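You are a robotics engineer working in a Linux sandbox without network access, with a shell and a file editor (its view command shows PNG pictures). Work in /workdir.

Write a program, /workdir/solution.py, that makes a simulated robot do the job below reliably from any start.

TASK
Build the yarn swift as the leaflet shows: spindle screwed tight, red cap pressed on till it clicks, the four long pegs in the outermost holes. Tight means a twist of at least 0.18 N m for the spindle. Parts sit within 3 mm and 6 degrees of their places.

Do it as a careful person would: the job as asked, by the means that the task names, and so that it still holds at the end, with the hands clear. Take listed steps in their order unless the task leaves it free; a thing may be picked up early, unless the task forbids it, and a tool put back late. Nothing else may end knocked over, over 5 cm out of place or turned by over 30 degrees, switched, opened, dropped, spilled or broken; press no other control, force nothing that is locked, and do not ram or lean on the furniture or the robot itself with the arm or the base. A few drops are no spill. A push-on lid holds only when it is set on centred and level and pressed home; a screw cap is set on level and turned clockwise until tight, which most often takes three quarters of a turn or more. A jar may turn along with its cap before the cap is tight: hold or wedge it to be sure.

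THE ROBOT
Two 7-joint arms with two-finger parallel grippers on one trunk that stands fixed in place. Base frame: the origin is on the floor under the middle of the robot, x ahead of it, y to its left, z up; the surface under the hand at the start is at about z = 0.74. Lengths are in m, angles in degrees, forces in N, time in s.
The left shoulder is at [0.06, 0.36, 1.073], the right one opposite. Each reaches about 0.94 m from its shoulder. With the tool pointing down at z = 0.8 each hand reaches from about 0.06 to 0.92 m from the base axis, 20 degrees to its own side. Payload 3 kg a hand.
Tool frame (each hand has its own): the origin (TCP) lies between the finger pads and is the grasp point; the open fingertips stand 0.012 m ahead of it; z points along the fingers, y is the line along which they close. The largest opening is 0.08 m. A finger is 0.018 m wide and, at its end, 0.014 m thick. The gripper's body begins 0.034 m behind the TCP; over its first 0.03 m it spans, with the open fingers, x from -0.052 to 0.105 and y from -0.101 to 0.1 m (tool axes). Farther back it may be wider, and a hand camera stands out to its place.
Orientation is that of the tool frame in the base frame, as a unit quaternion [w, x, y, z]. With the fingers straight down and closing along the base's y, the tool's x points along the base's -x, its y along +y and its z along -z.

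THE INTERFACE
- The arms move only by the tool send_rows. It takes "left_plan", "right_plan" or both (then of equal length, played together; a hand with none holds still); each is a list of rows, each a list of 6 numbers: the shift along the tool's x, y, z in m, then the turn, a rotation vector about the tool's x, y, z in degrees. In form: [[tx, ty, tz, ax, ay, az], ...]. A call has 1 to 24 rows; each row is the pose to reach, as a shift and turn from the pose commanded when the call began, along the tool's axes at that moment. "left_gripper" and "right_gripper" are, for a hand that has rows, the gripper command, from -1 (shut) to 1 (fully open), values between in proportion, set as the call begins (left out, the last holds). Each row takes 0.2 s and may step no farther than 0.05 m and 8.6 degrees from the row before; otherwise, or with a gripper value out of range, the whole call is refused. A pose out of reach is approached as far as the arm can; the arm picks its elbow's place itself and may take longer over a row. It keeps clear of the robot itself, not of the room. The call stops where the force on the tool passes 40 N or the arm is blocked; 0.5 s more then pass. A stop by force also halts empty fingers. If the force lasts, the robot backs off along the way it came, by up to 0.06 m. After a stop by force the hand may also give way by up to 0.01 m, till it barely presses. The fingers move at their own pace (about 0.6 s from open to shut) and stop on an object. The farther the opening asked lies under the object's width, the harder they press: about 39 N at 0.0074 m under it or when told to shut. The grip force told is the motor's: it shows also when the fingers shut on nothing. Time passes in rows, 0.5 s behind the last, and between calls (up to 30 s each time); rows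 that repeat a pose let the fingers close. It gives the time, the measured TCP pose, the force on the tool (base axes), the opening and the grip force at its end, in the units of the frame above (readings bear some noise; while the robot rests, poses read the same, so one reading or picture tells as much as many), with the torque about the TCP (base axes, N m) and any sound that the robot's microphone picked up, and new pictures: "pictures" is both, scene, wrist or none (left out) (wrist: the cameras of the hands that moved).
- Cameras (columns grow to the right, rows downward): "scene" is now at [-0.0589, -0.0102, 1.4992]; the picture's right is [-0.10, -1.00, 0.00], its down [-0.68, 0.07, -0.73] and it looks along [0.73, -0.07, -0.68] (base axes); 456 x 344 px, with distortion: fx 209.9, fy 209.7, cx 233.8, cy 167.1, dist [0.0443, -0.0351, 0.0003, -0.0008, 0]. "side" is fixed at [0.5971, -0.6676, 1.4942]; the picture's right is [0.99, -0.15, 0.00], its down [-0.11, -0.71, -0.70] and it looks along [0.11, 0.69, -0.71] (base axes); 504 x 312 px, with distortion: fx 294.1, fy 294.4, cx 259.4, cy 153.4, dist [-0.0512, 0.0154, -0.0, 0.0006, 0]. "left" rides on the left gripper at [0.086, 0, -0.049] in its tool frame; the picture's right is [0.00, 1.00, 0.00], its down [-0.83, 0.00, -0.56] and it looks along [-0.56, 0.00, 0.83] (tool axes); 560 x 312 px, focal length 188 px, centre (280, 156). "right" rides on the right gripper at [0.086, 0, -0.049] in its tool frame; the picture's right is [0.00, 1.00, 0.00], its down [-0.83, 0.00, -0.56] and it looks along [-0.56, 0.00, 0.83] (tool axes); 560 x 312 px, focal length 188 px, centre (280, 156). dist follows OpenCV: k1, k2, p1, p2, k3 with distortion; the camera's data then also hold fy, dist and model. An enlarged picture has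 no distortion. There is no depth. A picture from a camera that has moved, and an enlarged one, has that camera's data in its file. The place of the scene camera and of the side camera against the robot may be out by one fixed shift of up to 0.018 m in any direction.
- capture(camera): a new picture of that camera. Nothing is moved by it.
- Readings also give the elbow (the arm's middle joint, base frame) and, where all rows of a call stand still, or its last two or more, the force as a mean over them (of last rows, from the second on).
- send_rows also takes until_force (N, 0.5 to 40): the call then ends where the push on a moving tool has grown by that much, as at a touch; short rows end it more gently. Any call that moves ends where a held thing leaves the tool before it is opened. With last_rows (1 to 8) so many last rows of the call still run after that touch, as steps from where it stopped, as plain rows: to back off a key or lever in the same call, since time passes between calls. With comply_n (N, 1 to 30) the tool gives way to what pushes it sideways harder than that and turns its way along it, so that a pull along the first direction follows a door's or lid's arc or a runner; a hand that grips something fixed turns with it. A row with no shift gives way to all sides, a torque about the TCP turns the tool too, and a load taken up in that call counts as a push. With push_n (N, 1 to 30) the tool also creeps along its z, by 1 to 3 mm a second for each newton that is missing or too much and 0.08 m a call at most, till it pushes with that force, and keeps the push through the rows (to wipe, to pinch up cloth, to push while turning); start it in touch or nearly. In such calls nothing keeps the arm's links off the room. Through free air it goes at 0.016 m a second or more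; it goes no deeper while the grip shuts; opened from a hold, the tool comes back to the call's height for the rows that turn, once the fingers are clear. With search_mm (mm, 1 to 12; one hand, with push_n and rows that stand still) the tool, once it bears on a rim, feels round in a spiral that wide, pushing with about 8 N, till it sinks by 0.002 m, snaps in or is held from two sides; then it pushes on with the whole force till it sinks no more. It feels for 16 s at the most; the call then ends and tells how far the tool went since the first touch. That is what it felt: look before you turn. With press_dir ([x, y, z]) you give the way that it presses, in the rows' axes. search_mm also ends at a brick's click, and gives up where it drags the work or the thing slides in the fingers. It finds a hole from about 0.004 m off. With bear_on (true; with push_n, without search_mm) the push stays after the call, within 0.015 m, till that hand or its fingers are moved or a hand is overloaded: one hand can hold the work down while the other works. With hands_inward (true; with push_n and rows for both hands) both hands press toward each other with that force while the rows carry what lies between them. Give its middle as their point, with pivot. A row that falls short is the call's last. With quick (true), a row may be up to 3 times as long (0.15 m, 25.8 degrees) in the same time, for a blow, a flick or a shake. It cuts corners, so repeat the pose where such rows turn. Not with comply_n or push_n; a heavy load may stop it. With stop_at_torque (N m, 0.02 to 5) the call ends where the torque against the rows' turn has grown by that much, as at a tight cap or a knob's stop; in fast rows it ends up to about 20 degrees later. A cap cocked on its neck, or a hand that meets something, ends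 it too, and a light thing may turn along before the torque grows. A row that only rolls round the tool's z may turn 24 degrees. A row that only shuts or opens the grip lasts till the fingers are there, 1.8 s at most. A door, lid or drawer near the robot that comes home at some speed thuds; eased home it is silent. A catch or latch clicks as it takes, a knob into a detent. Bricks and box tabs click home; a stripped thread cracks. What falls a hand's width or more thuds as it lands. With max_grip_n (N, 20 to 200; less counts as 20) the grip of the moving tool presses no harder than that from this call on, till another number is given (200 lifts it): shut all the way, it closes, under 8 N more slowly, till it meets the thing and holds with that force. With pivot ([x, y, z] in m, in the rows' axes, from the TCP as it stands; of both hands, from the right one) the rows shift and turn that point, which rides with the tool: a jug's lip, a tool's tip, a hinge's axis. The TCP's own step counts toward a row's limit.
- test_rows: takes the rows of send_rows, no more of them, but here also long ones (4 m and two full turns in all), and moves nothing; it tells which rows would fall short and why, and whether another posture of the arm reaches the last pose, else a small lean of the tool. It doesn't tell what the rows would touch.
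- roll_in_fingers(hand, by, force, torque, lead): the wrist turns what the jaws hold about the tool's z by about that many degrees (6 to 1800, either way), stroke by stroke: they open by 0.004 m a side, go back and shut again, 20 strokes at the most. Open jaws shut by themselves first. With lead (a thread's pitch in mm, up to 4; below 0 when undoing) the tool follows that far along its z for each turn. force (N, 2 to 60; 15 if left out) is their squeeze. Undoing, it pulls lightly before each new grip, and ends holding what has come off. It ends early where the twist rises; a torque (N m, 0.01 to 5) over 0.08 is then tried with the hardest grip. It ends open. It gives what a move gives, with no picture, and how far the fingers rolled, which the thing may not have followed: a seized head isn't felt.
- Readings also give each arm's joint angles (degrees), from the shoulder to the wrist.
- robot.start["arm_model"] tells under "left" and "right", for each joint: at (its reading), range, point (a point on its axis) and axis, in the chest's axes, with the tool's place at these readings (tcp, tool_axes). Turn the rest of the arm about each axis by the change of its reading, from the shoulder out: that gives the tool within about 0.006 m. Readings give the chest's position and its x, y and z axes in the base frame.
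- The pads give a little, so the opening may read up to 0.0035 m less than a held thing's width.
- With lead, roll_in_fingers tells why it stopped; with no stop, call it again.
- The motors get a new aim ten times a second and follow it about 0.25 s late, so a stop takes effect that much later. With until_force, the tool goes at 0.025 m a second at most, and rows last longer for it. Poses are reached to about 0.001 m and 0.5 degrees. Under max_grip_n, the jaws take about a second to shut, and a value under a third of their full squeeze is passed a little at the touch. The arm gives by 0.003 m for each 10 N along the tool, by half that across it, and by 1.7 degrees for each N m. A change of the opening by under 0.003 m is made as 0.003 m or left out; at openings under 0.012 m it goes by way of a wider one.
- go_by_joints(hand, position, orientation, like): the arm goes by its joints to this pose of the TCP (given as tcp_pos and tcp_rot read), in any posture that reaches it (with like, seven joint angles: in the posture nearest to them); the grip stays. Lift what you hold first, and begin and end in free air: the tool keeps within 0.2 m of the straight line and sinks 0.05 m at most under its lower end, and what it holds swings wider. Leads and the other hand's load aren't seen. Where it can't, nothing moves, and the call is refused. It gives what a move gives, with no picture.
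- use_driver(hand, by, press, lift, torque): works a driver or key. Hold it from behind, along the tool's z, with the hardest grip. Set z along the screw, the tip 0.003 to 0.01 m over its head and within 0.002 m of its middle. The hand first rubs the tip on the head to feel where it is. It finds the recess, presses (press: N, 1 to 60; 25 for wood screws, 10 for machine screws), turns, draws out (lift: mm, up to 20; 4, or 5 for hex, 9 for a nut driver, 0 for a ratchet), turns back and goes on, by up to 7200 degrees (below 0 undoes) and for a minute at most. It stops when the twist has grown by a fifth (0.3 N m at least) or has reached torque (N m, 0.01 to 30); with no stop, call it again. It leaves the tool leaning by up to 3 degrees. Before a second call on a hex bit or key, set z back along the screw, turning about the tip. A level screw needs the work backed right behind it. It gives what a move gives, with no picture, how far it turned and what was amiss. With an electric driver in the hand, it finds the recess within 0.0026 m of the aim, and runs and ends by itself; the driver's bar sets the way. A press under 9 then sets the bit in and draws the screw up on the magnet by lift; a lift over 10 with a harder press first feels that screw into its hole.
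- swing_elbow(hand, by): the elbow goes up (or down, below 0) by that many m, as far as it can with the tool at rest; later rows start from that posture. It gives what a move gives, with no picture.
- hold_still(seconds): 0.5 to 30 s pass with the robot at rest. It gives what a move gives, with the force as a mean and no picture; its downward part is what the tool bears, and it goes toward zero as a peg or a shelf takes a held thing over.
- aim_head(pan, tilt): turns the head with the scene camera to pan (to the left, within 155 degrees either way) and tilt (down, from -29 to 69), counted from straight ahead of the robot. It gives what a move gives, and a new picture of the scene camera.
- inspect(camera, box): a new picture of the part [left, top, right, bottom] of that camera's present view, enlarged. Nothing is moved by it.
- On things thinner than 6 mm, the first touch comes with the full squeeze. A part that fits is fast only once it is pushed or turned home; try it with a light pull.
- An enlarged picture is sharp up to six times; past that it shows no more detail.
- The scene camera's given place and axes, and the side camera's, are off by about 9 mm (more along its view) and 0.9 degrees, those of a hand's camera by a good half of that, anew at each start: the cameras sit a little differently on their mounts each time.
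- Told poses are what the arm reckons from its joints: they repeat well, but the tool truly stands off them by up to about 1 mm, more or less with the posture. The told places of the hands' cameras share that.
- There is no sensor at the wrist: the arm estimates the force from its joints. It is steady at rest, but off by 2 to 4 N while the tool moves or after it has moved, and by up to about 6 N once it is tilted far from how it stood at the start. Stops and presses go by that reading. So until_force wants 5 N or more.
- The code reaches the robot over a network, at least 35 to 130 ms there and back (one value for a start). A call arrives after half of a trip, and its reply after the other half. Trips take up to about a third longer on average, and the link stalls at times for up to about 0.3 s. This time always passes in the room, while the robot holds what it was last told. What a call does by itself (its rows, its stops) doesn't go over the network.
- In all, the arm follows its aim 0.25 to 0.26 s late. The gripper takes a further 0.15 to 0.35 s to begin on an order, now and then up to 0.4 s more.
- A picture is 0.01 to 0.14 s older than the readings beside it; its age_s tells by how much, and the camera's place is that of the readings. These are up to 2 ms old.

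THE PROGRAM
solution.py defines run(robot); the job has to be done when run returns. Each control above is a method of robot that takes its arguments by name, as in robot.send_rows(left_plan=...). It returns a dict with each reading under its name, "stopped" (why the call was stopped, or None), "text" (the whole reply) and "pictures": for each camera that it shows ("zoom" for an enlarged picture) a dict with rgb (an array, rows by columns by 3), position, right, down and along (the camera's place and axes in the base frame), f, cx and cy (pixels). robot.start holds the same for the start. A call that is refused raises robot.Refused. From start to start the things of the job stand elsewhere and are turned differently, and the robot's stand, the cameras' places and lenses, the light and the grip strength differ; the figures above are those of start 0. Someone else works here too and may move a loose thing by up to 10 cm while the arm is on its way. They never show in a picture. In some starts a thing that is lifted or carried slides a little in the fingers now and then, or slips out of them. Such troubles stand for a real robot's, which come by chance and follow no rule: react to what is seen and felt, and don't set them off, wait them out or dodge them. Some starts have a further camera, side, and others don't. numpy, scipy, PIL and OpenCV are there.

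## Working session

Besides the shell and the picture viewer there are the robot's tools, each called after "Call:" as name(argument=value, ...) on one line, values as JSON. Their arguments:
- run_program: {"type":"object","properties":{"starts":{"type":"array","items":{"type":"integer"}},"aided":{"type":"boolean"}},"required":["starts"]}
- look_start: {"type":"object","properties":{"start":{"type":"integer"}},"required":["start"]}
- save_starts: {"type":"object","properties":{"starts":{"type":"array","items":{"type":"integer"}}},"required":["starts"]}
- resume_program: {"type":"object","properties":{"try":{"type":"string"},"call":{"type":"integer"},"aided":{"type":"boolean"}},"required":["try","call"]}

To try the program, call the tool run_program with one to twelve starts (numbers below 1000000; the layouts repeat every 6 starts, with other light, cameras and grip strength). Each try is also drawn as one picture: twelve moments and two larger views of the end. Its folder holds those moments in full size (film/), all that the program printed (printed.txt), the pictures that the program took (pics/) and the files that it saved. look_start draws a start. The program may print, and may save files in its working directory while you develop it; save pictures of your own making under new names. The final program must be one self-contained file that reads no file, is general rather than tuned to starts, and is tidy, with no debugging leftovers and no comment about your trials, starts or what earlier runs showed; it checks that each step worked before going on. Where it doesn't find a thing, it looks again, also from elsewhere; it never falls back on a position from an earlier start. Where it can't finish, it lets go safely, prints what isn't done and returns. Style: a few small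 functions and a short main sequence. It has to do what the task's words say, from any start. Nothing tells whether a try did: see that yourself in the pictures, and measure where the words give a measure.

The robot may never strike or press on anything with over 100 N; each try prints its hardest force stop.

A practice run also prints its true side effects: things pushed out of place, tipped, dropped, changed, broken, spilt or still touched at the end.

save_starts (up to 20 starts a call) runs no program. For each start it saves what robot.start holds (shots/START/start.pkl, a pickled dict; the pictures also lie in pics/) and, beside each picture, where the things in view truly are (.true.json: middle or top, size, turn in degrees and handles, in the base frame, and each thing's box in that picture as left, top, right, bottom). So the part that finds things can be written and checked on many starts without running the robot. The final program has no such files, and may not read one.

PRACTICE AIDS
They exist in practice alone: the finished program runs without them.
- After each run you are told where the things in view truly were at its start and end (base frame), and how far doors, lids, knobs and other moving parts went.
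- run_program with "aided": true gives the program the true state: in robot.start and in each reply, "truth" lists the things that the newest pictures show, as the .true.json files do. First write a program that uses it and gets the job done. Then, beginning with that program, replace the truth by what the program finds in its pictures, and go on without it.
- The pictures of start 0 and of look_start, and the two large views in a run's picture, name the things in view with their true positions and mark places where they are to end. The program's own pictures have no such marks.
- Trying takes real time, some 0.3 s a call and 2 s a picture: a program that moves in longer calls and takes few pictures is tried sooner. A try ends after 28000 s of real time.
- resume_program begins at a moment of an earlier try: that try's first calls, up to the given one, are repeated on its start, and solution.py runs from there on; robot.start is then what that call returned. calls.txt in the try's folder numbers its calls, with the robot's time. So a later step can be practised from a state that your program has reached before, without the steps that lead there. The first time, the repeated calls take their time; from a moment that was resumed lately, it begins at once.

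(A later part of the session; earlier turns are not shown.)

Call:
run_program(starts=[0,1,2,3,4,5], aided=true)

```text
start 0: the program ran to its end; ended at 74 s after 60 calls; force stops 0; side effects: none; picture: runs/014_start0/film.png
truly, at the start (base frame, m): swift foot middle [0.806, -0.067, 0.75], turned -117.0 degrees; cross foot middle [0.804, 0.177, 0.75], turned 2.0 degrees; spacer ring middle [0.867, -0.288, 0.777], turned -92.0 degrees; bearing washer middle [0.865, -0.353, 0.774], turned -92.0 degrees; top washer middle [0.864, -0.408, 0.774], turned -92.0 degrees; dark swift arm middle [0.678, -0.097, 0.748], turned -90.0 degrees; pale swift arm middle [0.594, -0.103, 0.748], turned -88.0 degrees; skein peg middle [0.757, 0.283, 0.798], turned -87.0 degrees; skein peg middle [0.802, 0.285, 0.798], turned -87.0 degrees; skein peg middle [0.847, 0.287, 0.798], turned -87.0 degrees; skein peg middle [0.892, 0.289, 0.798], turned -87.0 degrees; yarn end peg middle [0.712, 0.281, 0.773], turned -87.0 degrees; spindle middle [0.796, -0.301, 0.786], turned -92.0 degrees; spindle cap middle [0.794, -0.381, 0.776], turned -92.0 degrees; peg holder middle [0.802, 0.285, 0.75], turned -87.0 degrees; parts board middle [0.83, -0.342, 0.758], turned -92.0 degrees
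truly, at the end (base frame, m): swift foot middle [0.806, -0.067, 0.75], turned -117.0 degrees; cross foot middle [0.804, 0.177, 0.75], turned 2.0 degrees; spacer ring middle [0.867, -0.288, 0.777], turned -92.0 degrees; bearing washer middle [0.865, -0.353, 0.774], turned -92.0 degrees; top washer middle [0.864, -0.408, 0.774], turned -92.0 degrees; dark swift arm middle [0.678, -0.097, 0.748], turned -90.0 degrees; pale swift arm middle [0.594, -0.103, 0.748], turned -88.0 degrees; skein peg middle [0.757, 0.283, 0.798], turned -87.0 degrees; skein peg middle [0.802, 0.285, 0.798], turned -87.0 degrees; skein peg middle [0.847, 0.287, 0.798], turned -87.0 degrees; skein peg middle [0.892, 0.289, 0.798], turned -87.0 degrees; yarn end peg middle [0.712, 0.281, 0.773], turned -87.0 degrees; spindle middle [0.796, -0.301, 0.786], turned -92.0 degrees; spindle cap middle [0.794, -0.381, 0.776], turned -92.0 degrees
   [send_rows] ['right hand out of reach, approached as far as the arm can: row 2 (row 2: the arm is stretched; short by 0.011 m and 5.0 degrees)']
   [send_rows] ['left hand out of reach, approached as far as the arm can: row 3 (row 3: the arm is stretched; short by 0.006 m and 2.0 degrees)']
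   [send_rows] ['left hand out of reach, approached as far as the arm can: row 1 (row 1: the arm is stretched; short by 0.01 m and 6.0 degrees)']

start 1: the program ran to its end; ended at 72 s after 60 calls; force stops 0; side effects: none; picture: runs/014_start1/film.png
truly, at the start (base frame, m): swift foot middle [0.769, -0.037, 0.75], turned -95.0 degrees; cross foot middle [0.809, 0.166, 0.75], turned -3.0 degrees; spacer ring middle [0.865, -0.287, 0.777], turned -89.0 degrees; bearing washer middle [0.866, -0.352, 0.774], turned -89.0 degrees; top washer middle [0.867, -0.407, 0.774], turned -89.0 degrees; dark swift arm middle [0.681, -0.121, 0.748], turned -96.0 degrees; pale swift arm middle [0.571, -0.049, 0.748], turned -89.0 degrees; skein peg middle [0.721, 0.277, 0.798], turned -61.0 degrees; skein peg middle [0.76, 0.299, 0.798], turned -61.0 degrees; skein peg middle [0.8, 0.321, 0.798], turned -61.0 degrees; skein peg middle [0.839, 0.343, 0.798], turned -61.0 degrees; yarn end peg middle [0.682, 0.255, 0.773], turned -61.0 degrees; spindle middle [0.795, -0.303, 0.786], turned -89.0 degrees; spindle cap middle [0.797, -0.383, 0.776], turned -89.0 degrees; parts board middle [0.831, -0.342, 0.758], turned -89.0 degrees; peg holder middle [0.76, 0.299, 0.75], turned -61.0 degrees
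truly, at the end (base frame, m): swift foot middle [0.769, -0.037, 0.75], turned -95.0 degrees; cross foot middle [0.809, 0.166, 0.75], turned -3.0 degrees; spacer ring middle [0.865, -0.287, 0.777], turned -89.0 degrees; bearing washer middle [0.866, -0.352, 0.774], turned -89.0 degrees; top washer middle [0.867, -0.407, 0.774], turned -89.0 degrees; dark swift arm middle [0.681, -0.121, 0.748], turned -96.0 degrees; pale swift arm middle [0.571, -0.049, 0.748], turned -89.0 degrees; skein peg middle [0.721, 0.277, 0.798], turned -61.0 degrees; skein peg middle [0.76, 0.299, 0.798], turned -61.0 degrees; skein peg middle [0.8, 0.321, 0.798], turned -61.0 degrees; skein peg middle [0.839, 0.343, 0.798], turned -61.0 degrees; yarn end peg middle [0.682, 0.255, 0.773], turned -61.0 degrees; spindle middle [0.795, -0.303, 0.786], turned -89.0 degrees; spindle cap middle [0.797, -0.383, 0.776], turned -89.0 degrees; peg holder middle [0.76, 0.299, 0.75], turned -61.0 degrees
   [send_rows] ['right hand out of reach, approached as far as the arm can: row 2 (row 2: the arm is stretched; short by 0.011 m and 5.0 degrees)']
   [send_rows] ['left hand out of reach, approached as far as the arm can: row 5 (row 5: the arm is stretched; short by 0.022 m and 7.0 degrees)']
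   [send_rows] ['left hand out of reach, approached as far as the arm can: row 1 (row 1: the arm is stretched; short by 0.01 m and 5.0 degrees)']

start 2: the program ran to its end; ended at 72 s after 60 calls; force stops 0; side effects: none; picture: runs/014_start2/film.png
truly, at the start (base frame, m): swift foot middle [0.833, -0.005, 0.75], turned -64.0 degrees; cross foot middle [0.805, 0.184, 0.75], turned 7.0 degrees; spacer ring middle [0.837, -0.251, 0.777], turned -79.0 degrees; bearing washer middle [0.849, -0.314, 0.774], turned -79.0 degrees; top washer middle [0.86, -0.368, 0.774], turned -79.0 degrees; dark swift arm middle [0.666, -0.098, 0.748], turned -86.0 degrees; pale swift arm middle [0.592, -0.12, 0.748], turned -92.0 degrees; skein peg middle [0.767, 0.305, 0.798], turned -56.0 degrees; skein peg middle [0.804, 0.33, 0.798], turned -56.0 degrees; skein peg middle [0.842, 0.355, 0.798], turned -56.0 degrees; skein peg middle [0.879, 0.38, 0.798], turned -56.0 degrees; yarn end peg middle [0.729, 0.28, 0.773], turned -56.0 degrees; spindle middle [0.771, -0.278, 0.786], turned -79.0 degrees; spindle cap middle [0.786, -0.357, 0.776], turned -79.0 degrees; parts board middle [0.813, -0.311, 0.758], turned -79.0 degrees
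truly, at the end (base frame, m): swift foot middle [0.833, -0.005, 0.75], turned -64.0 degrees; cross foot middle [0.805, 0.184, 0.75], turned 7.0 degrees; spacer ring middle [0.837, -0.251, 0.777], turned -79.0 degrees; bearing washer middle [0.849, -0.314, 0.774], turned -79.0 degrees; top washer middle [0.86, -0.368, 0.774], turned -79.0 degrees; dark swift arm middle [0.666, -0.098, 0.748], turned -86.0 degrees; pale swift arm middle [0.592, -0.12, 0.748], turned -92.0 degrees; skein peg middle [0.767, 0.305, 0.798], turned -56.0 degrees; skein peg middle [0.804, 0.33, 0.798], turned -56.0 degrees; skein peg middle [0.842, 0.355, 0.798], turned -56.0 degrees; skein peg middle [0.879, 0.38, 0.798], turned -56.0 degrees; yarn end peg middle [0.729, 0.28, 0.773], turned -56.0 degrees; spindle middle [0.771, -0.278, 0.786], turned -79.0 degrees; spindle cap middle [0.786, -0.357, 0.776], turned -79.0 degrees
   [send_rows] ['left hand out of reach, approached as far as the arm can: row 3 (row 3: the arm is stretched; short by 0.009 m and 3.0 degrees)']
   [send_rows] ['left hand out of reach, approached as far as the arm can: row 1 (row 1: the arm is stretched; short by 0.013 m and 8.0 degrees)']

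start 3: the program ran to its end; ended at 75 s after 60 calls; force stops 0; side effects: none; picture: runs/014_start3/film.png
truly, at the start (base frame, m): swift foot middle [0.815, 0.003, 0.75], turned -55.0 degrees; cross foot middle [0.802, 0.193, 0.75], turned 9.0 degrees; spacer ring middle [0.862, -0.242, 0.777], turned -100.0 degrees; bearing washer middle [0.851, -0.306, 0.774], turned -100.0 degrees; top washer middle [0.841, -0.36, 0.774], turned -100.0 degrees; dark swift arm middle [0.681, -0.11, 0.748], turned -89.0 degrees; pale swift arm middle [0.621, -0.006, 0.748], turned -90.0 degrees; skein peg middle [0.642, 0.313, 0.798], turned -100.0 degrees; skein peg middle [0.686, 0.305, 0.798], turned -100.0 degrees; skein peg middle [0.73, 0.297, 0.798], turned -100.0 degrees; skein peg middle [0.775, 0.289, 0.798], turned -100.0 degrees; yarn end peg middle [0.597, 0.321, 0.773], turned -100.0 degrees; spindle middle [0.79, -0.245, 0.786], turned -100.0 degrees; spindle cap middle [0.777, -0.324, 0.776], turned -100.0 degrees; peg holder middle [0.686, 0.305, 0.75], turned -100.0 degrees
truly, at the end (base frame, m): swift foot middle [0.815, 0.003, 0.75], turned -55.0 degrees; cross foot middle [0.802, 0.193, 0.75], turned 9.0 degrees; spacer ring middle [0.862, -0.242, 0.777], turned -100.0 degrees; bearing washer middle [0.851, -0.306, 0.774], turned -100.0 degrees; top washer middle [0.841, -0.36, 0.774], turned -100.0 degrees; dark swift arm middle [0.681, -0.11, 0.748], turned -89.0 degrees; pale swift arm middle [0.621, -0.006, 0.748], turned -90.0 degrees; skein peg middle [0.642, 0.313, 0.798], turned -100.0 degrees; skein peg middle [0.686, 0.305, 0.798], turned -100.0 degrees; skein peg middle [0.73, 0.297, 0.798], turned -100.0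 degrees; skein peg middle [0.775, 0.289, 0.798], turned -100.0 degrees; yarn end peg middle [0.597, 0.321, 0.773], turned -100.0 degrees; spindle middle [0.79, -0.245, 0.786], turned -100.0 degrees; spindle cap middle [0.777, -0.324, 0.776], turned -100.0 degrees; peg holder middle [0.686, 0.305, 0.75], turned -100.0 degrees
   [send_rows] ['right hand out of reach, approached as far as the arm can: row 4 (row 4: the arm is stretched; short by 0.009 m and 3.0 degrees)']
   [send_rows] ['right hand out of reach, approached as far as the arm can: row 1 (row 1: the arm is stretched; short by 0.013 m and 7.0 degrees)']
   [send_rows] ['left hand out of reach, approached as far as the arm can: row 4 (row 4: the arm is stretched; short by 0.012 m and 4.0 degrees)']
   [send_rows] ['left hand out of reach, approached as far as the arm can: row 1 (row 1: the arm is stretched; short by 0.013 m and 7.0 degrees)']

start 4: the program ran to its end; ended at 73 s after 60 calls; force stops 0; side effects: none; picture: runs/014_start4/film.png
truly, at the start (base frame, m): swift foot middle [0.823, -0.053, 0.75], turned -99.0 degrees; cross foot middle [0.89, 0.205, 0.75], turned 1.0 degrees; spacer ring middle [0.846, -0.272, 0.777], turned -96.0 degrees; bearing washer middle [0.84, -0.336, 0.774], turned -96.0 degrees; top washer middle [0.834, -0.391, 0.774], turned -96.0 degrees; dark swift arm middle [0.68, -0.06, 0.748], turned -90.0 degrees; pale swift arm middle [0.622, -0.028, 0.748], turned -93.0 degrees; skein peg middle [0.66, 0.312, 0.798], turned -91.0 degrees; skein peg middle [0.705, 0.311, 0.798], turned -91.0 degrees; skein peg middle [0.75, 0.31, 0.798], turned -91.0 degrees; skein peg middle [0.795, 0.309, 0.798], turned -91.0 degrees; yarn end peg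 middle [0.615, 0.312, 0.773], turned -91.0 degrees; spindle middle [0.775, -0.279, 0.786], turned -96.0 degrees; spindle cap middle [0.767, -0.359, 0.776], turned -96.0 degrees; peg holder middle [0.705, 0.311, 0.75], turned -91.0 degrees; parts board middle [0.806, -0.323, 0.758], turned -96.0 degrees
truly, at the end (base frame, m): swift foot middle [0.823, -0.053, 0.75], turned -99.0 degrees; cross foot middle [0.89, 0.205, 0.75], turned 1.0 degrees; spacer ring middle [0.846, -0.272, 0.777], turned -96.0 degrees; bearing washer middle [0.84, -0.336, 0.774], turned -96.0 degrees; top washer middle [0.834, -0.391, 0.774], turned -96.0 degrees; dark swift arm middle [0.68, -0.06, 0.748], turned -90.0 degrees; pale swift arm middle [0.622, -0.028, 0.748], turned -93.0 degrees; skein peg middle [0.66, 0.312, 0.798], turned -91.0 degrees; skein peg middle [0.705, 0.311, 0.798], turned -91.0 degrees; skein peg middle [0.75, 0.31, 0.798], turned -91.0 degrees; skein peg middle [0.795, 0.309, 0.798], turned -91.0 degrees; yarn end peg middle [0.615, 0.312, 0.773], turned -91.0 degrees; spindle middle [0.775, -0.279, 0.786], turned -96.0 degrees; spindle cap middle [0.767, -0.359, 0.776], turned -96.0 degrees; peg holder middle [0.705, 0.311, 0.75], turned -91.0 degrees
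   [send_rows] ['right hand out of reach, approached as far as the arm can: row 4 (row 4: the arm is stretched; short by 0.006 m and 2.0 degrees)']
   [send_rows] ['right hand out of reach, approached as far as the arm can: row 1 (row 1: the arm is stretched; short by 0.009 m and 5.0 degrees)']
   [send_rows] ['left hand out of reach, approached as far as the arm can: row 4 (row 4: the arm is stretched; short by 0.018 m and 6.0 degrees)']
   [send_rows] ['left hand out of reach, approached as far as the arm can: row 1 (row 1: the arm is stretched; short by 0.012 m and 7.0 degrees)']

start 5: the program ran to its end; ended at 78 s after 60 calls; force stops 0; side effects: none; picture: runs/014_start5/film.png
truly, at the start (base frame, m): swift foot middle [0.769, -0.048, 0.75], turned -91.0 degrees; cross foot middle [0.85, 0.182, 0.75], turned 1.0 degrees; spacer ring middle [0.822, -0.296, 0.777], turned -60.0 degrees; bearing washer middle [0.855, -0.352, 0.774], turned -60.0 degrees; top washer middle [0.883, -0.399, 0.774], turned -60.0 degrees; dark swift arm middle [0.664, -0.003, 0.748], turned -89.0 degrees; pale swift arm middle [0.601, -0.059, 0.748], turned -88.0 degrees; skein peg middle [0.766, 0.336, 0.798], turned -102.0 degrees; skein peg middle [0.81, 0.326, 0.798], turned -102.0 degrees; skein peg middle [0.854, 0.317, 0.798], turned -102.0 degrees; skein peg middle [0.898, 0.307, 0.798], turned -102.0 degrees; yarn end peg middle [0.722, 0.345, 0.773], turned -102.0 degrees; spindle middle [0.769, -0.344, 0.786], turned -60.0 degrees; spindle cap middle [0.809, -0.413, 0.776], turned -60.0 degrees; peg holder middle [0.81, 0.326, 0.75], turned -102.0 degrees
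truly, at the end (base frame, m): swift foot middle [0.769, -0.048, 0.75], turned -91.0 degrees; cross foot middle [0.85, 0.182, 0.75], turned 1.0 degrees; spacer ring middle [0.822, -0.296, 0.777], turned -60.0 degrees; bearing washer middle [0.855, -0.352, 0.774], turned -60.0 degrees; top washer middle [0.883, -0.399, 0.774], turned -60.0 degrees; dark swift arm middle [0.664, -0.003, 0.748], turned -89.0 degrees; pale swift arm middle [0.601, -0.059, 0.748], turned -88.0 degrees; skein peg middle [0.766, 0.336, 0.798], turned -102.0 degrees; skein peg middle [0.81, 0.326, 0.798], turned -102.0 degrees; skein peg middle [0.854, 0.317, 0.798], turned -102.0 degrees; skein peg middle [0.898, 0.307, 0.798], turned -102.0 degrees; yarn end peg middle [0.722, 0.345, 0.773], turned -102.0 degrees; spindle middle [0.769, -0.344, 0.786], turned -60.0 degrees; spindle cap middle [0.809, -0.413, 0.776], turned -60.0 degrees
   [send_rows] ['right hand out of reach, approached as far as the arm can: row 5 (row 5: the arm is stretched; short by 0.011 m and 4.0 degrees)']
   [send_rows] ['right hand out of reach, approached as far as the arm can: row 1 (row 1: the arm is stretched; short by 0.005 m and 3.0 degrees)']
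   [send_rows] ['left hand out of reach, approached as far as the arm can: row 4 (row 4: the arm is stretched; short by 0.016 m and 5.0 degrees)']
   [send_rows] ['left hand out of reach, approached as far as the arm can: row 1 (row 1: the arm is stretched; short by 0.012 m and 7.0 degrees)']
```

```bash
cd /workdir; ls; ls dev runs runs/014_start0; cat dev/base.py
```

```text
dev
pics
runs
shots
solution.py
start0
dev:
base.py
kin.py
mont.py

runs:
002_start0
003_start0
004_start0
005_start0
006_start0
007_start0
008_start0
009_start0
010_start0
011_start0
012_start0
013_start0
014_start0
014_start1
014_start2
014_start3
014_start4
014_start5

runs/014_start0:
calls.txt
film
film.png
log.pkl
pics
printed.txt
solution.py
import numpy as np, cv2, time, re
from scipy.spatial.transform import Rotation as Rot
np.set_printoptions(precision=4, suppress=True, linewidth=160)
def quat_R(q):
    return Rot.from_quat([q[1], q[2], q[3], q[0]]).as_matrix()
DOWN = quat_R([0, 0, 1, 0])
def rz(d): return Rot.from_euler('z', d, degrees=True).as_matrix()
def ry(d): return Rot.from_euler('y', d, degrees=True).as_matrix()
def rx(d): return Rot.from_euler('x', d, degrees=True).as_matrix()
def tool(yaw, tilt=0): return rz(yaw) @ ry(tilt) @ DOWN
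def unit(a): return np.array([np.cos(np.radians(a)), np.sin(np.radians(a)), 0])
def V(*a): return np.array(a, float)
def wrap(a, m=360): return (a + m / 2) % m - m / 2
STD = ('time','left_','right_','chest','head pan','stops so far')
class Bot:
    def __init__(s, robot):
        s.r = robot; s.last = robot.start
    def call(s, name, **kw):
        r = getattr(s.r, name)(**kw)
        if 'left_tcp_pos' in r: s.last = r
        extra = [l for l in r['text'].split('\n') if not l.startswith(STD) and 'joints allow' not in l]
        if extra and name not in ('inspect','capture'): print('   [%s]' % name, extra)
        return r
    def truth(s, names=None, cam='scene'):
        r = s.call('capture', camera=cam); out = {}
        T = r['truth']; T = T['things'] if isinstance(T, dict) else T
        for t in T:
            out.setdefault(t['name'], []).append(t)
            if names and t['name'] in names: print('   T', t['name'], t['centre'], t['yaw'], t['tilt'], t['foot_top_z'], {k:v for k,v in t.items() if k not in ('name','centre','yaw','tilt','foot_top_z','size','box')})
        return out
class Hand:
    def __init__(s, bot, name):
        s.b, s.n = bot, name; s.sg = 1 if name == 'left' else -1
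    @property
    def p(s): return np.array(s.b.last[s.n + '_tcp_pos'], float)
    @property
    def R(s): return quat_R(s.b.last[s.n + '_tcp_rot'])
    @property
    def F(s): return np.array(s.b.last[s.n + '_wrist_force'], float)
    @property
    def yaw(s):
        y = s.R[:, 1]; a = np.degrees(np.arctan2(-y[0], y[1]))
        p = s.p; h = np.degrees(np.arctan2(p[1] - s.sg * 0.36, p[0] - 0.06)) + s.sg * s.b.last[s.n + '_joint angles'][6]
        return h + wrap(a - h)
    @property
    def tilt(s):
        M = rz(-s.yaw) @ s.R @ DOWN.T
        return np.degrees(np.arctan2(M[0, 2], M[2, 2]))
    def st(s, tag=''):
        l = s.b.last
        print(f"{tag:14s} t={l['time']:.1f} {s.n[0]} p={s.p} yaw={s.yaw:.1f} tilt={s.tilt:.1f} F={s.F} T={l[s.n+'_ft_torque']} op={l[s.n+'_opening']} gf={l[s.n+'_gripper_force']}")
    def move(s, p=None, yaw=None, tilt=None, step=0.04, turn=7.5, grip=None, hold=0, **kw):
        p0, y0, t0 = s.p, s.yaw, s.tilt
        p = p0 if p is None else np.array(p, float); yaw = y0 if yaw is None else yaw; tilt = t0 if tilt is None else tilt
        n = max(1, int(np.ceil(max(np.linalg.norm(p - p0) / step, np.hypot(yaw - y0, tilt - t0) / turn))))
        poses = [(p0 + (p - p0) * f, tool(y0 + (yaw - y0) * f, t0 + (tilt - t0) * f)) for f in np.arange(1, n + 1) / n]
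        poses += [poses[-1]] * hold
        return s.follow(poses, grip, **kw)
    def follow(s, poses, grip=None, **kw):
        k = int(np.ceil(len(poses) / 22)); size = int(np.ceil(len(poses) / k))
        for i in range(0, len(poses), size):
            p0, R0 = s.p, s.R
            rows = [list(map(float, np.r_[R0.T @ (q - p0), Rot.from_matrix(R0.T @ Q).as_rotvec(degrees=True)])) for q, Q in poses[i:i + size]]
            a = {s.n + '_plan': rows}
            if grip is not None: a[s.n + '_gripper'] = grip
            r = s.b.call('send_rows', **a, **kw)
            if r['stopped']: break
        return r
    def jaws(s, w, n=5, **kw):
        return s.b.call('send_rows', **{s.n + '_plan': [[0] * 6] * n, s.n + '_gripper': float(np.clip(w / 0.04 - 1, -1, 1))}, **kw)
    def rows(s, rows, **kw):
        return s.b.call('send_rows', **{s.n + '_plan': [list(map(float, r)) for r in rows]}, **kw)
    def zoom(s, pt, k=3):
        R, p = s.R, s.p
        c = p + R @ V(0.086, 0, -0.049); d = R.T @ (np.array(pt) - c)
        z = d @ V(-0.5618, 0, 0.8273); u = 280 + 188 * d[1] / z; v = 156 + 188 * (d @ V(-0.8273, 0, -0.5618)) / z
        w, h = 280 / k, 156 / k
        u = np.clip(u, w, 560 - w); v = np.clip(v, h, 312 - h)
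        return s.b.call('inspect', camera=s.n, box=[int(u - w), int(v - h), int(u + w), int(v + h)])
def G(w): return float(np.clip(w / 0.04 - 1, -1, 1))
def fine(H, p, yaw=None, tilt=None, n=3):
    for i in range(n):
        H.move(p, yaw, tilt, step=0.02, hold=2)
        if np.linalg.norm(H.p - p) < 0.0003: break
    H.st('fine%d' % i)
def relax(H):
    for i in range(5):
        F=H.F
        if np.linalg.norm(F)<3.5: break
        H.move(H.p+F*V(.00025,.00025,.0004))
    H.st('relaxed%d'%i)
```

```bash
cd /workdir; cat solution.py | tail -80; cat dev/mont.py; ls shots/0 shots/0/pics; cat shots/0/pics/*left.true.json | head -100
```

```text
    def st(s, tag=''):
        l = s.b.last
        print(f"{tag:14s} t={l['time']:.1f} {s.n[0]} p={s.p} yaw={s.yaw:.1f} tilt={s.tilt:.1f} F={s.F} T={l[s.n+'_ft_torque']} op={l[s.n+'_opening']} gf={l[s.n+'_gripper_force']}")
    def move(s, p=None, yaw=None, tilt=None, step=0.04, turn=7.5, grip=None, hold=0, **kw):
        p0, y0, t0 = s.p, s.yaw, s.tilt
        p = p0 if p is None else np.array(p, float); yaw = y0 if yaw is None else yaw; tilt = t0 if tilt is None else tilt
        n = max(1, int(np.ceil(max(np.linalg.norm(p - p0) / step, np.hypot(yaw - y0, tilt - t0) / turn))))
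        poses = [(p0 + (p - p0) * f, tool(y0 + (yaw - y0) * f, t0 + (tilt - t0) * f)) for f in np.arange(1, n + 1) / n]
        poses += [poses[-1]] * hold
        return s.follow(poses, grip, **kw)
    def follow(s, poses, grip=None, **kw):
        k = int(np.ceil(len(poses) / 22)); size = int(np.ceil(len(poses) / k))
        for i in range(0, len(poses), size):
            p0, R0 = s.p, s.R
            rows = [list(map(float, np.r_[R0.T @ (q - p0), Rot.from_matrix(R0.T @ Q).as_rotvec(degrees=True)])) for q, Q in poses[i:i + size]]
            a = {s.n + '_plan': rows}
            if grip is not None: a[s.n + '_gripper'] = grip
            r = s.b.call('send_rows', **a, **kw)
            if r['stopped']: break
        return r
    def jaws(s, w, n=5, **kw):
        return s.b.call('send_rows', **{s.n + '_plan': [[0] * 6] * n, s.n + '_gripper': float(np.clip(w / 0.04 - 1, -1, 1))}, **kw)
    def rows(s, rows, **kw):
        return s.b.call('send_rows', **{s.n + '_plan': [list(map(float, r)) for r in rows]}, **kw)
    def zoom(s, pt, k=3):
        R, p = s.R, s.p
        c = p + R @ V(0.086, 0, -0.049); d = R.T @ (np.array(pt) - c)
        z = d @ V(-0.5618, 0, 0.8273); u = 280 + 188 * d[1] / z; v = 156 + 188 * (d @ V(-0.8273, 0, -0.5618)) / z
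        w, h = 280 / k, 156 / k
        u = np.clip(u, w, 560 - w); v = np.clip(v, h, 312 - h)
        return s.b.call('inspect', camera=s.n, box=[int(u - w), int(v - h), int(u + w), int(v + h)])
def G(w): return float(np.clip(w / 0.04 - 1, -1, 1))
def fine(H, p, yaw=None, tilt=None, n=3):
    for i in range(n):
        H.move(p, yaw, tilt, step=0.02, hold=2)
        if np.linalg.norm(H.p - p) < 0.0003: break
    H.st('fine%d' % i)
def relax(H):
    for i in range(5):
        F=H.F
        if np.linalg.norm(F)<3.5: break
        H.move(H.p+F*V(.00025,.00025,.0004))
    H.st('relaxed%d'%i)
import pickle
CAM=V(0.086,0,-0.049); AX=V(-0.5618,0,0.8273); UP=V(-0.8273,0,-0.5618)
def run(robot):
    b = Bot(robot); L, R = Hand(b,'left'), Hand(b,'right')
    log=[]
    def keep(tag,H,r):
        p=r['pictures']; p=p.get('zoom') or p[H.n]
        log.append(dict(tag=tag,hand=H.n,pic=p,tcp=H.p,R=H.R,open=b.last[H.n+'_opening'],q=b.last[H.n+'_joint angles']))
    def view(tag,H,pt,yaw,tilt,dist,k):
        Q=tool(yaw,tilt); d=Q@(AX*np.cos(.2)-UP*np.sin(.2))
        H.move(np.array(pt)-d*dist-Q@CAM,yaw,tilt,hold=2,turn=8.4); keep(tag,H,H.zoom(pt,k))
    L.move([0.6,0.3,1.08],0,25,hold=2); R.move([0.6,-0.3,1.08],0,25,hold=2)
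    T={}
    for H in (L,R):
        r=b.call('capture',camera=H.n); keep('survey',H,r)
        t=r['truth']; t=t['things'] if isinstance(t,dict) else t
        for x in t: T.setdefault(x['name'],[]).append(x)
        keep('survey2',H,b.call('inspect',camera=H.n,box=[90,40,470,252]))
    top=lambda n,i=0: V(*T[n][i]['centre'][:2],T[n][i]['foot_top_z'][1])
    for H,O in ((R,L),(L,R)):
        O.move([0.5,O.sg*0.5,1.05]); s=-H.sg
        for yaw,tilt,dist in ((0,0,.2),(0,35,.2),(90,35,.3),(90,0,.2),(180,0,.2),(180,35,.2)):
            view('cal',H,top('pale swift arm'),s*yaw,tilt,dist+0.05,2)
        if H is R:
            view('board',H,top('parts board'),180,34,.3,2)
            for n in ('spindle','spindle cap','spacer ring','bearing washer','top washer'):
                view(n,H,top(n)-V(0,0,.02*(n=='spindle')),180,20,.19,4)
            view('swift foot',H,top('swift foot'),180,30,.19,3)
            view('dark swift arm',H,top('dark swift arm'),90,20,.18,3)
            view('dark swift arm',H,top('dark swift arm'),180,20,.18,3)
        else:
            view('holder',H,top('peg holder'),-180,34,.33,2)
            view('cross foot',H,top('cross foot'),-180,30,.25,3)
            view('yarn end peg',H,top('yarn end peg')-V(0,0,.02),-180,15,.25,4)
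            view('skein peg',H,top('skein peg')-V(0,0,.04),-130,0,.22,2.5)
        H.move([0.5,H.sg*0.5,1.05])
    pickle.dump(dict(log=log,T=T),open('log.pkl','wb'))
import sys, cv2, numpy as np, glob, os
def mont(files, out, cols=3, rot=False, label=True, scale=1):
    ims=[]
    for f in files:
        i=cv2.imread(f)
        if rot: i=cv2.rotate(i,cv2.ROTATE_180)
        if scale!=1: i=cv2.resize(i,None,fx=scale,fy=scale,interpolation=cv2.INTER_AREA if scale<1 else cv2.INTER_CUBIC)
        if label: cv2.putText(i,os.path.basename(f)[:-4],(3,13),0,0.45,(0,255,255),1)
        ims.append(i)
    h=max(i.shape[0] for i in ims); w=max(i.shape[1] for i in ims)
    ims=[cv2.copyMakeBorder(i,0,h-i.shape[0],0,w-i.shape[1],0) for i in ims]
    while len(ims)%cols: ims.append(np.zeros_like(ims[0]))
    cv2.imwrite(out,np.vstack([np.hstack(ims[i:i+cols]) for i in range(0,len(ims),cols)]))
if __name__=='__main__':
    a=sys.argv[1:]; rot='-r' in a
    sc=[float(x[2:]) for x in a if x.startswith('-s')]
    a=[x for x in a if not x.startswith('-')]
    mont(a[2:],a[0],int(a[1]),rot,scale=sc[0] if sc else 1)
shots/0:
pics
start.pkl

shots/0/pics:
000_left.json
000_left.png
000_left.true.json
000_right.json
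000_right.png
000_right.true.json
000_scene.json
000_scene.png
000_scene.true.json
000_side.json
000_side.png
000_side.true.json
{"time_s": 0.0, "things": [{"name": "swift foot", "centre": [0.806, -0.067, 0.75], "size": [0.24, 0.04, 0.02], "yaw": -117.0, "tilt": 0, "foot_top_z": [0.74, 0.76], "box": [125, 168, 240, 219]}, {"name": "cross foot", "centre": [0.804, 0.177, 0.75], "size": [0.24, 0.04, 0.02], "yaw": 2.0, "tilt": 0, "foot_top_z": [0.74, 0.76], "box": [283, 147, 305, 230]}, {"name": "spacer ring", "centre": [0.867, -0.288, 0.777], "size": [0.036, 0.036, 0.01], "yaw": -92.0, "tilt": 0, "foot_top_z": [0.772, 0.782], "box": [84, 216, 105, 229]}, {"name": "bearing washer", "centre": [0.865, -0.353, 0.774], "size": [0.042, 0.042, 0.005], "yaw": -92.0, "tilt": 0, "foot_top_z": [0.772, 0.777], "box": [56, 214, 79, 227]}, {"name": "top washer", "centre": [0.864, -0.408, 0.774], "size": [0.028, 0.028, 0.005], "yaw": -92.0, "tilt": 0, "foot_top_z": [0.772, 0.777], "box": [35, 216, 52, 225]}, {"name": "dark swift arm", "centre": [0.678, -0.097, 0.748], "size": [0.46, 0.03, 0.016], "yaw": -90.0, "tilt": 0, "foot_top_z": [0.74, 0.756], "box": [20, 138, 273, 157]}, {"name": "pale swift arm", "centre": [0.594, -0.103, 0.748], "size": [0.46, 0.03, 0.016], "yaw": -88.0, "tilt": 0, "foot_top_z": [0.74, 0.756], "box": [0, 89, 268, 118]}, {"name": "skein peg", "centre": [0.757, 0.283, 0.798], "size": [0.014, 0.014, 0.104], "yaw": -87.0, "tilt": 0, "foot_top_z": [0.746, 0.85], "box": [342, 180, 364, 216]}, {"name": "skein peg", "centre": [0.802, 0.285, 0.798], "size": [0.014, 0.014, 0.104], "yaw": -87.0, "tilt": 0, "foot_top_z": [0.746, 0.85], "box": [339, 195, 354, 229]}, {"name": "skein peg", "centre": [0.847, 0.287, 0.798], "size": [0.014, 0.014, 0.104], "yaw": -87.0, "tilt": 0,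 "foot_top_z": [0.746, 0.85], "box": [336, 209, 354, 248]}, {"name": "skein peg", "centre": [0.892, 0.289, 0.798], "size": [0.014, 0.014, 0.104], "yaw": -87.0, "tilt": 0, "foot_top_z": [0.746, 0.85], "box": [334, 221, 350, 260]}, {"name": "yarn end peg", "centre": [0.712, 0.281, 0.773], "size": [0.013, 0.013, 0.054], "yaw": -87.0, "tilt": 0, "foot_top_z": [0.746, 0.8], "box": [345, 162, 358, 180]}, {"name": "spindle", "centre": [0.796, -0.301, 0.786], "size": [0.03, 0.03, 0.08], "yaw": -92.0, "tilt": 0, "foot_top_z": [0.746, 0.825], "box": [45, 192, 83, 222]}, {"name": "spindle cap", "centre": [0.794, -0.381, 0.776], "size": [0.026, 0.026, 0.024], "yaw": -92.0, "tilt": 0, "foot_top_z": [0.764, 0.788], "box": [21, 193, 45, 208]}, {"name": "peg holder", "centre": [0.802, 0.285, 0.75], "size": [0.05, 0.23, 0.02], "yaw": -87.0, "tilt": 0, "foot_top_z": [0.74, 0.76], "box": [325, 148, 364, 229]}, {"name": "parts board", "centre": [0.83, -0.342, 0.758], "size": [0.19, 0.13, 0.036], "yaw": -92.0, "tilt": 0, "foot_top_z": [0.74, 0.776], "box": [2, 179, 128, 225]}]}
```

```bash
cd /workdir; cat > dev/showlog.py <<'E'
import pickle,sys,cv2,numpy as np
def mont(ims,cols,out,scale=1):
    ims=[cv2.resize(i,None,fx=scale,fy=scale,interpolation=cv2.INTER_AREA if scale<1 else cv2.INTER_CUBIC) if scale!=1 else i for i in ims]
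    h=max(i.shape[0] for i in ims); w=max(i.shape[1] for i in ims)
    ims=[cv2.copyMakeBorder(i,0,h-i.shape[0],0,w-i.shape[1],0) for i in ims]
    while len(ims)%cols: ims.append(np.zeros_like(ims[0]))
    cv2.imwrite(out,np.vstack([np.hstack(ims[i:i+cols]) for i in range(0,len(ims),cols)]))
if __name__=='__main__':
    D=pickle.load(open(sys.argv[1],'rb'))
    idx=[int(a) for a in sys.argv[2:]] or range(len(D['log']))
    ims=[]
    for i in idx:
        e=D['log'][i]; im=np.ascontiguousarray(e['pic']['rgb'][:,:,::-1]).copy()
        cv2.putText(im,f"{i} {e['tag']} {e['hand']}",(3,13),0,0.45,(0,255,255),1); ims.append(im)
    mont(ims,3,'pics/a.png')
E
python dev/showlog.py runs/014_start0/log.pkl 0 1 2 3 4 5 6 7 8 9 10 11; python -c "
import pickle
D=pickle.load(open('runs/014_start0/log.pkl','rb'))
for i,e in enumerate(D['log']): print(i,e['tag'],e['hand'],e['tcp'],e['pic']['f'])
print(D['log'][0]['pic'].keys())
"
```

```text
0 survey left [0.6    0.3001 1.08  ] 187.9
1 survey2 left [0.6    0.3001 1.08  ] 276.5
2 survey right [ 0.5999 -0.2998  1.0795] 187.9
3 survey2 right [ 0.5999 -0.2998  1.0795] 276.5
4 cal right [ 0.5825 -0.1024  0.9381] 375.7
5 cal right [ 0.6895 -0.1039  0.9101] 375.7
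6 cal right [ 0.6765 -0.0892  0.9219] 375.7
7 cal right [ 0.5938 -0.1141  0.9374] 375.7
8 cal right [ 0.6048 -0.1026  0.9376] 375.7
9 cal right [ 0.4982 -0.1032  0.9112] 375.7
10 board right [ 0.7263 -0.3432  0.9832] 375.7
11 spindle right [ 0.741  -0.3002  0.9198] 751.5
12 spindle cap right [ 0.7393 -0.381   0.9013] 751.5
13 spacer ring right [ 0.8118 -0.2882  0.8968] 751.5
14 bearing washer right [ 0.8104 -0.3537  0.8912] 751.5
15 top washer right [ 0.8091 -0.4082  0.8916] 751.5
16 swift foot right [ 0.7323 -0.0666  0.8613] 563.6
17 dark swift arm right [ 0.6785 -0.0415  0.8604] 563.6
18 dark swift arm right [ 0.622  -0.0969  0.8617] 563.6
19 cal left [ 0.5841 -0.1014  0.9373] 375.7
20 cal left [ 0.6418 -0.1012  0.9218] 375.7
21 cal left [ 0.6406 -0.1053  0.9239] 375.7
22 cal left [ 0.5942 -0.0911  0.9382] 375.7
23 cal left [ 0.604  -0.1038  0.9374] 375.7
24 cal left [ 0.4982 -0.1026  0.9112] 375.7
25 holder left [0.6946 0.2844 0.9948] 375.7
26 cross foot left [0.7225 0.1768 0.9221] 562.6
27 yarn end peg left [0.675  0.2809 0.9579] 751.5
28 skein peg left [0.7563 0.2824 0.964 ] 468.9
dict_keys(['position', 'right', 'down', 'along', 'f', 'cx', 'cy', 'age_s', 'rgb'])
```

View /workdir/pics/a.png

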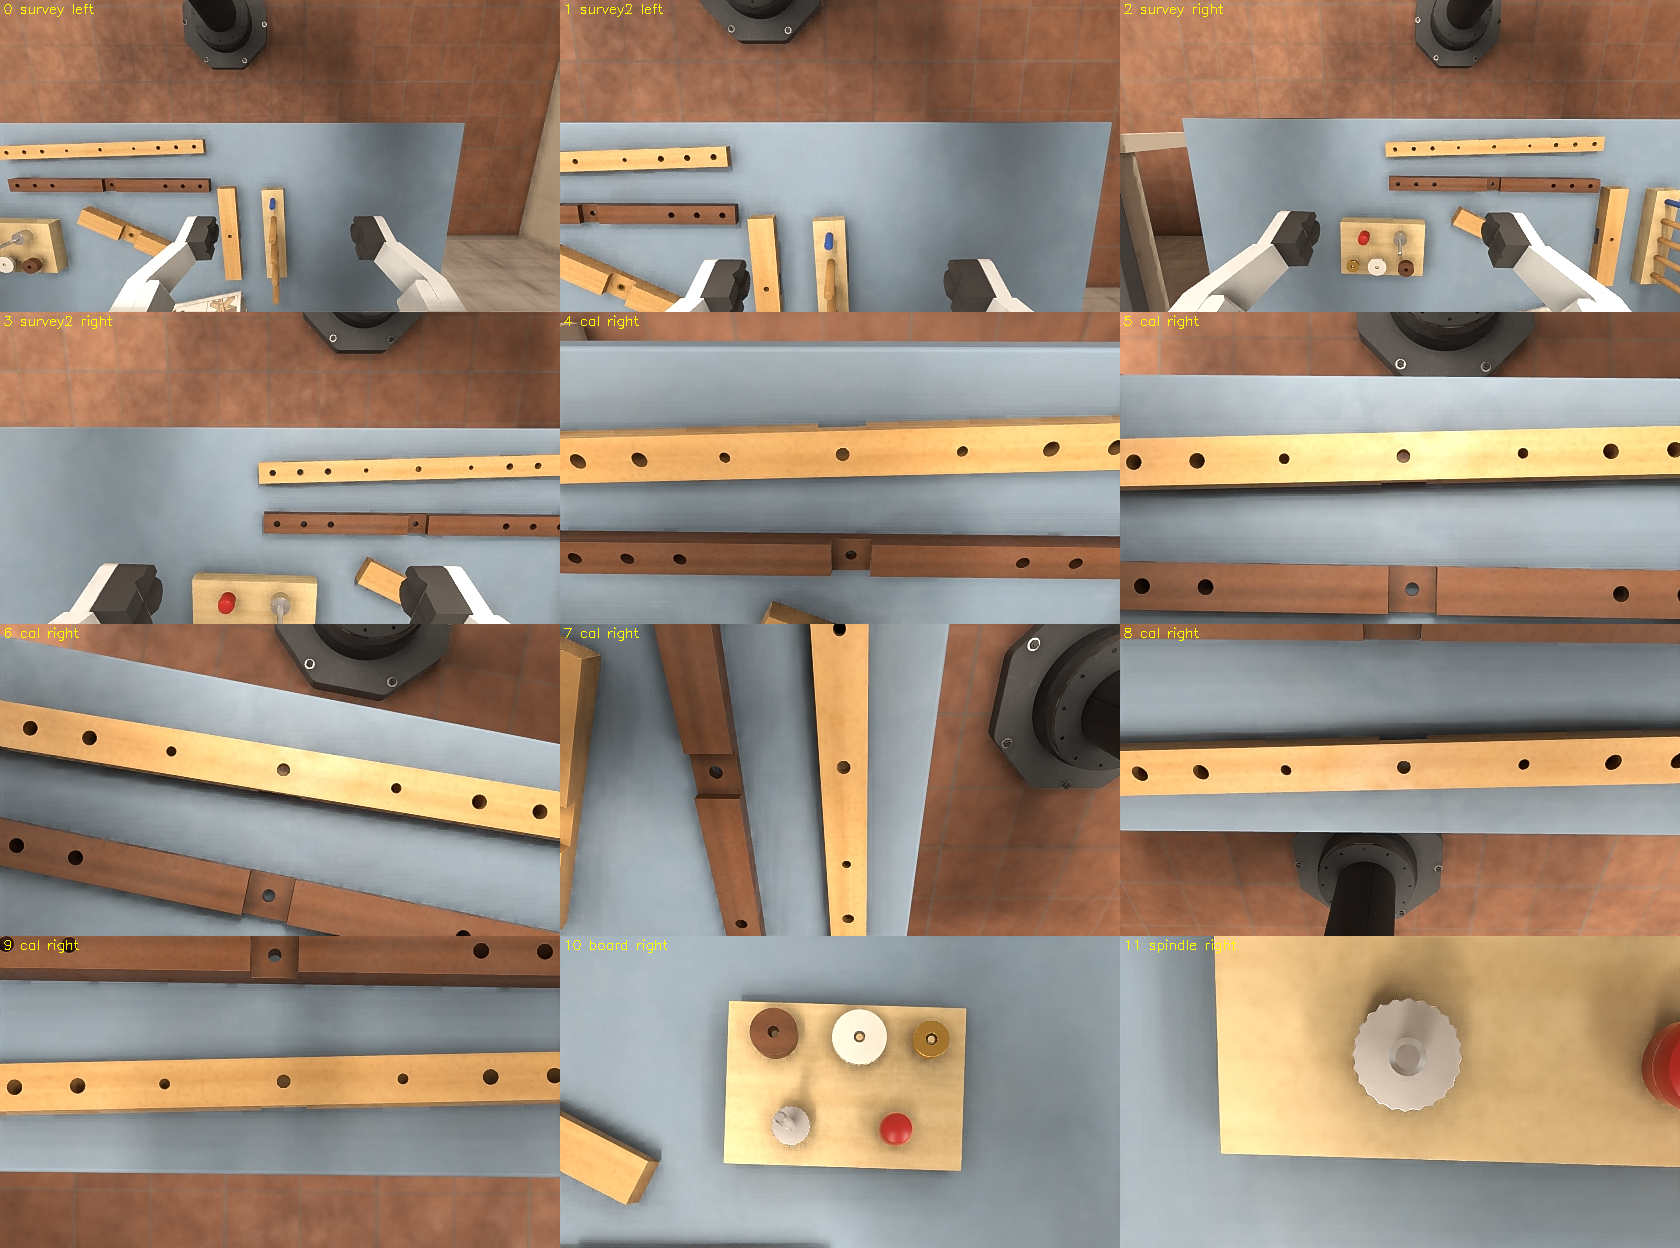

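```bash
cd /workdir; python dev/showlog.py runs/014_start0/log.pkl 12 13 14 15 16 17 18 25 26 27 28 21; cat runs/014_start0/printed.txt | head -30
```

```text
   [send_rows] ['right hand out of reach, approached as far as the arm can: row 2 (row 2: the arm is stretched; short by 0.011 m and 5.0 degrees)']
   [send_rows] ['left hand out of reach, approached as far as the arm can: row 3 (row 3: the arm is stretched; short by 0.006 m and 2.0 degrees)']
   [send_rows] ['left hand out of reach, approached as far as the arm can: row 1 (row 1: the arm is stretched; short by 0.01 m and 6.0 degrees)']
```

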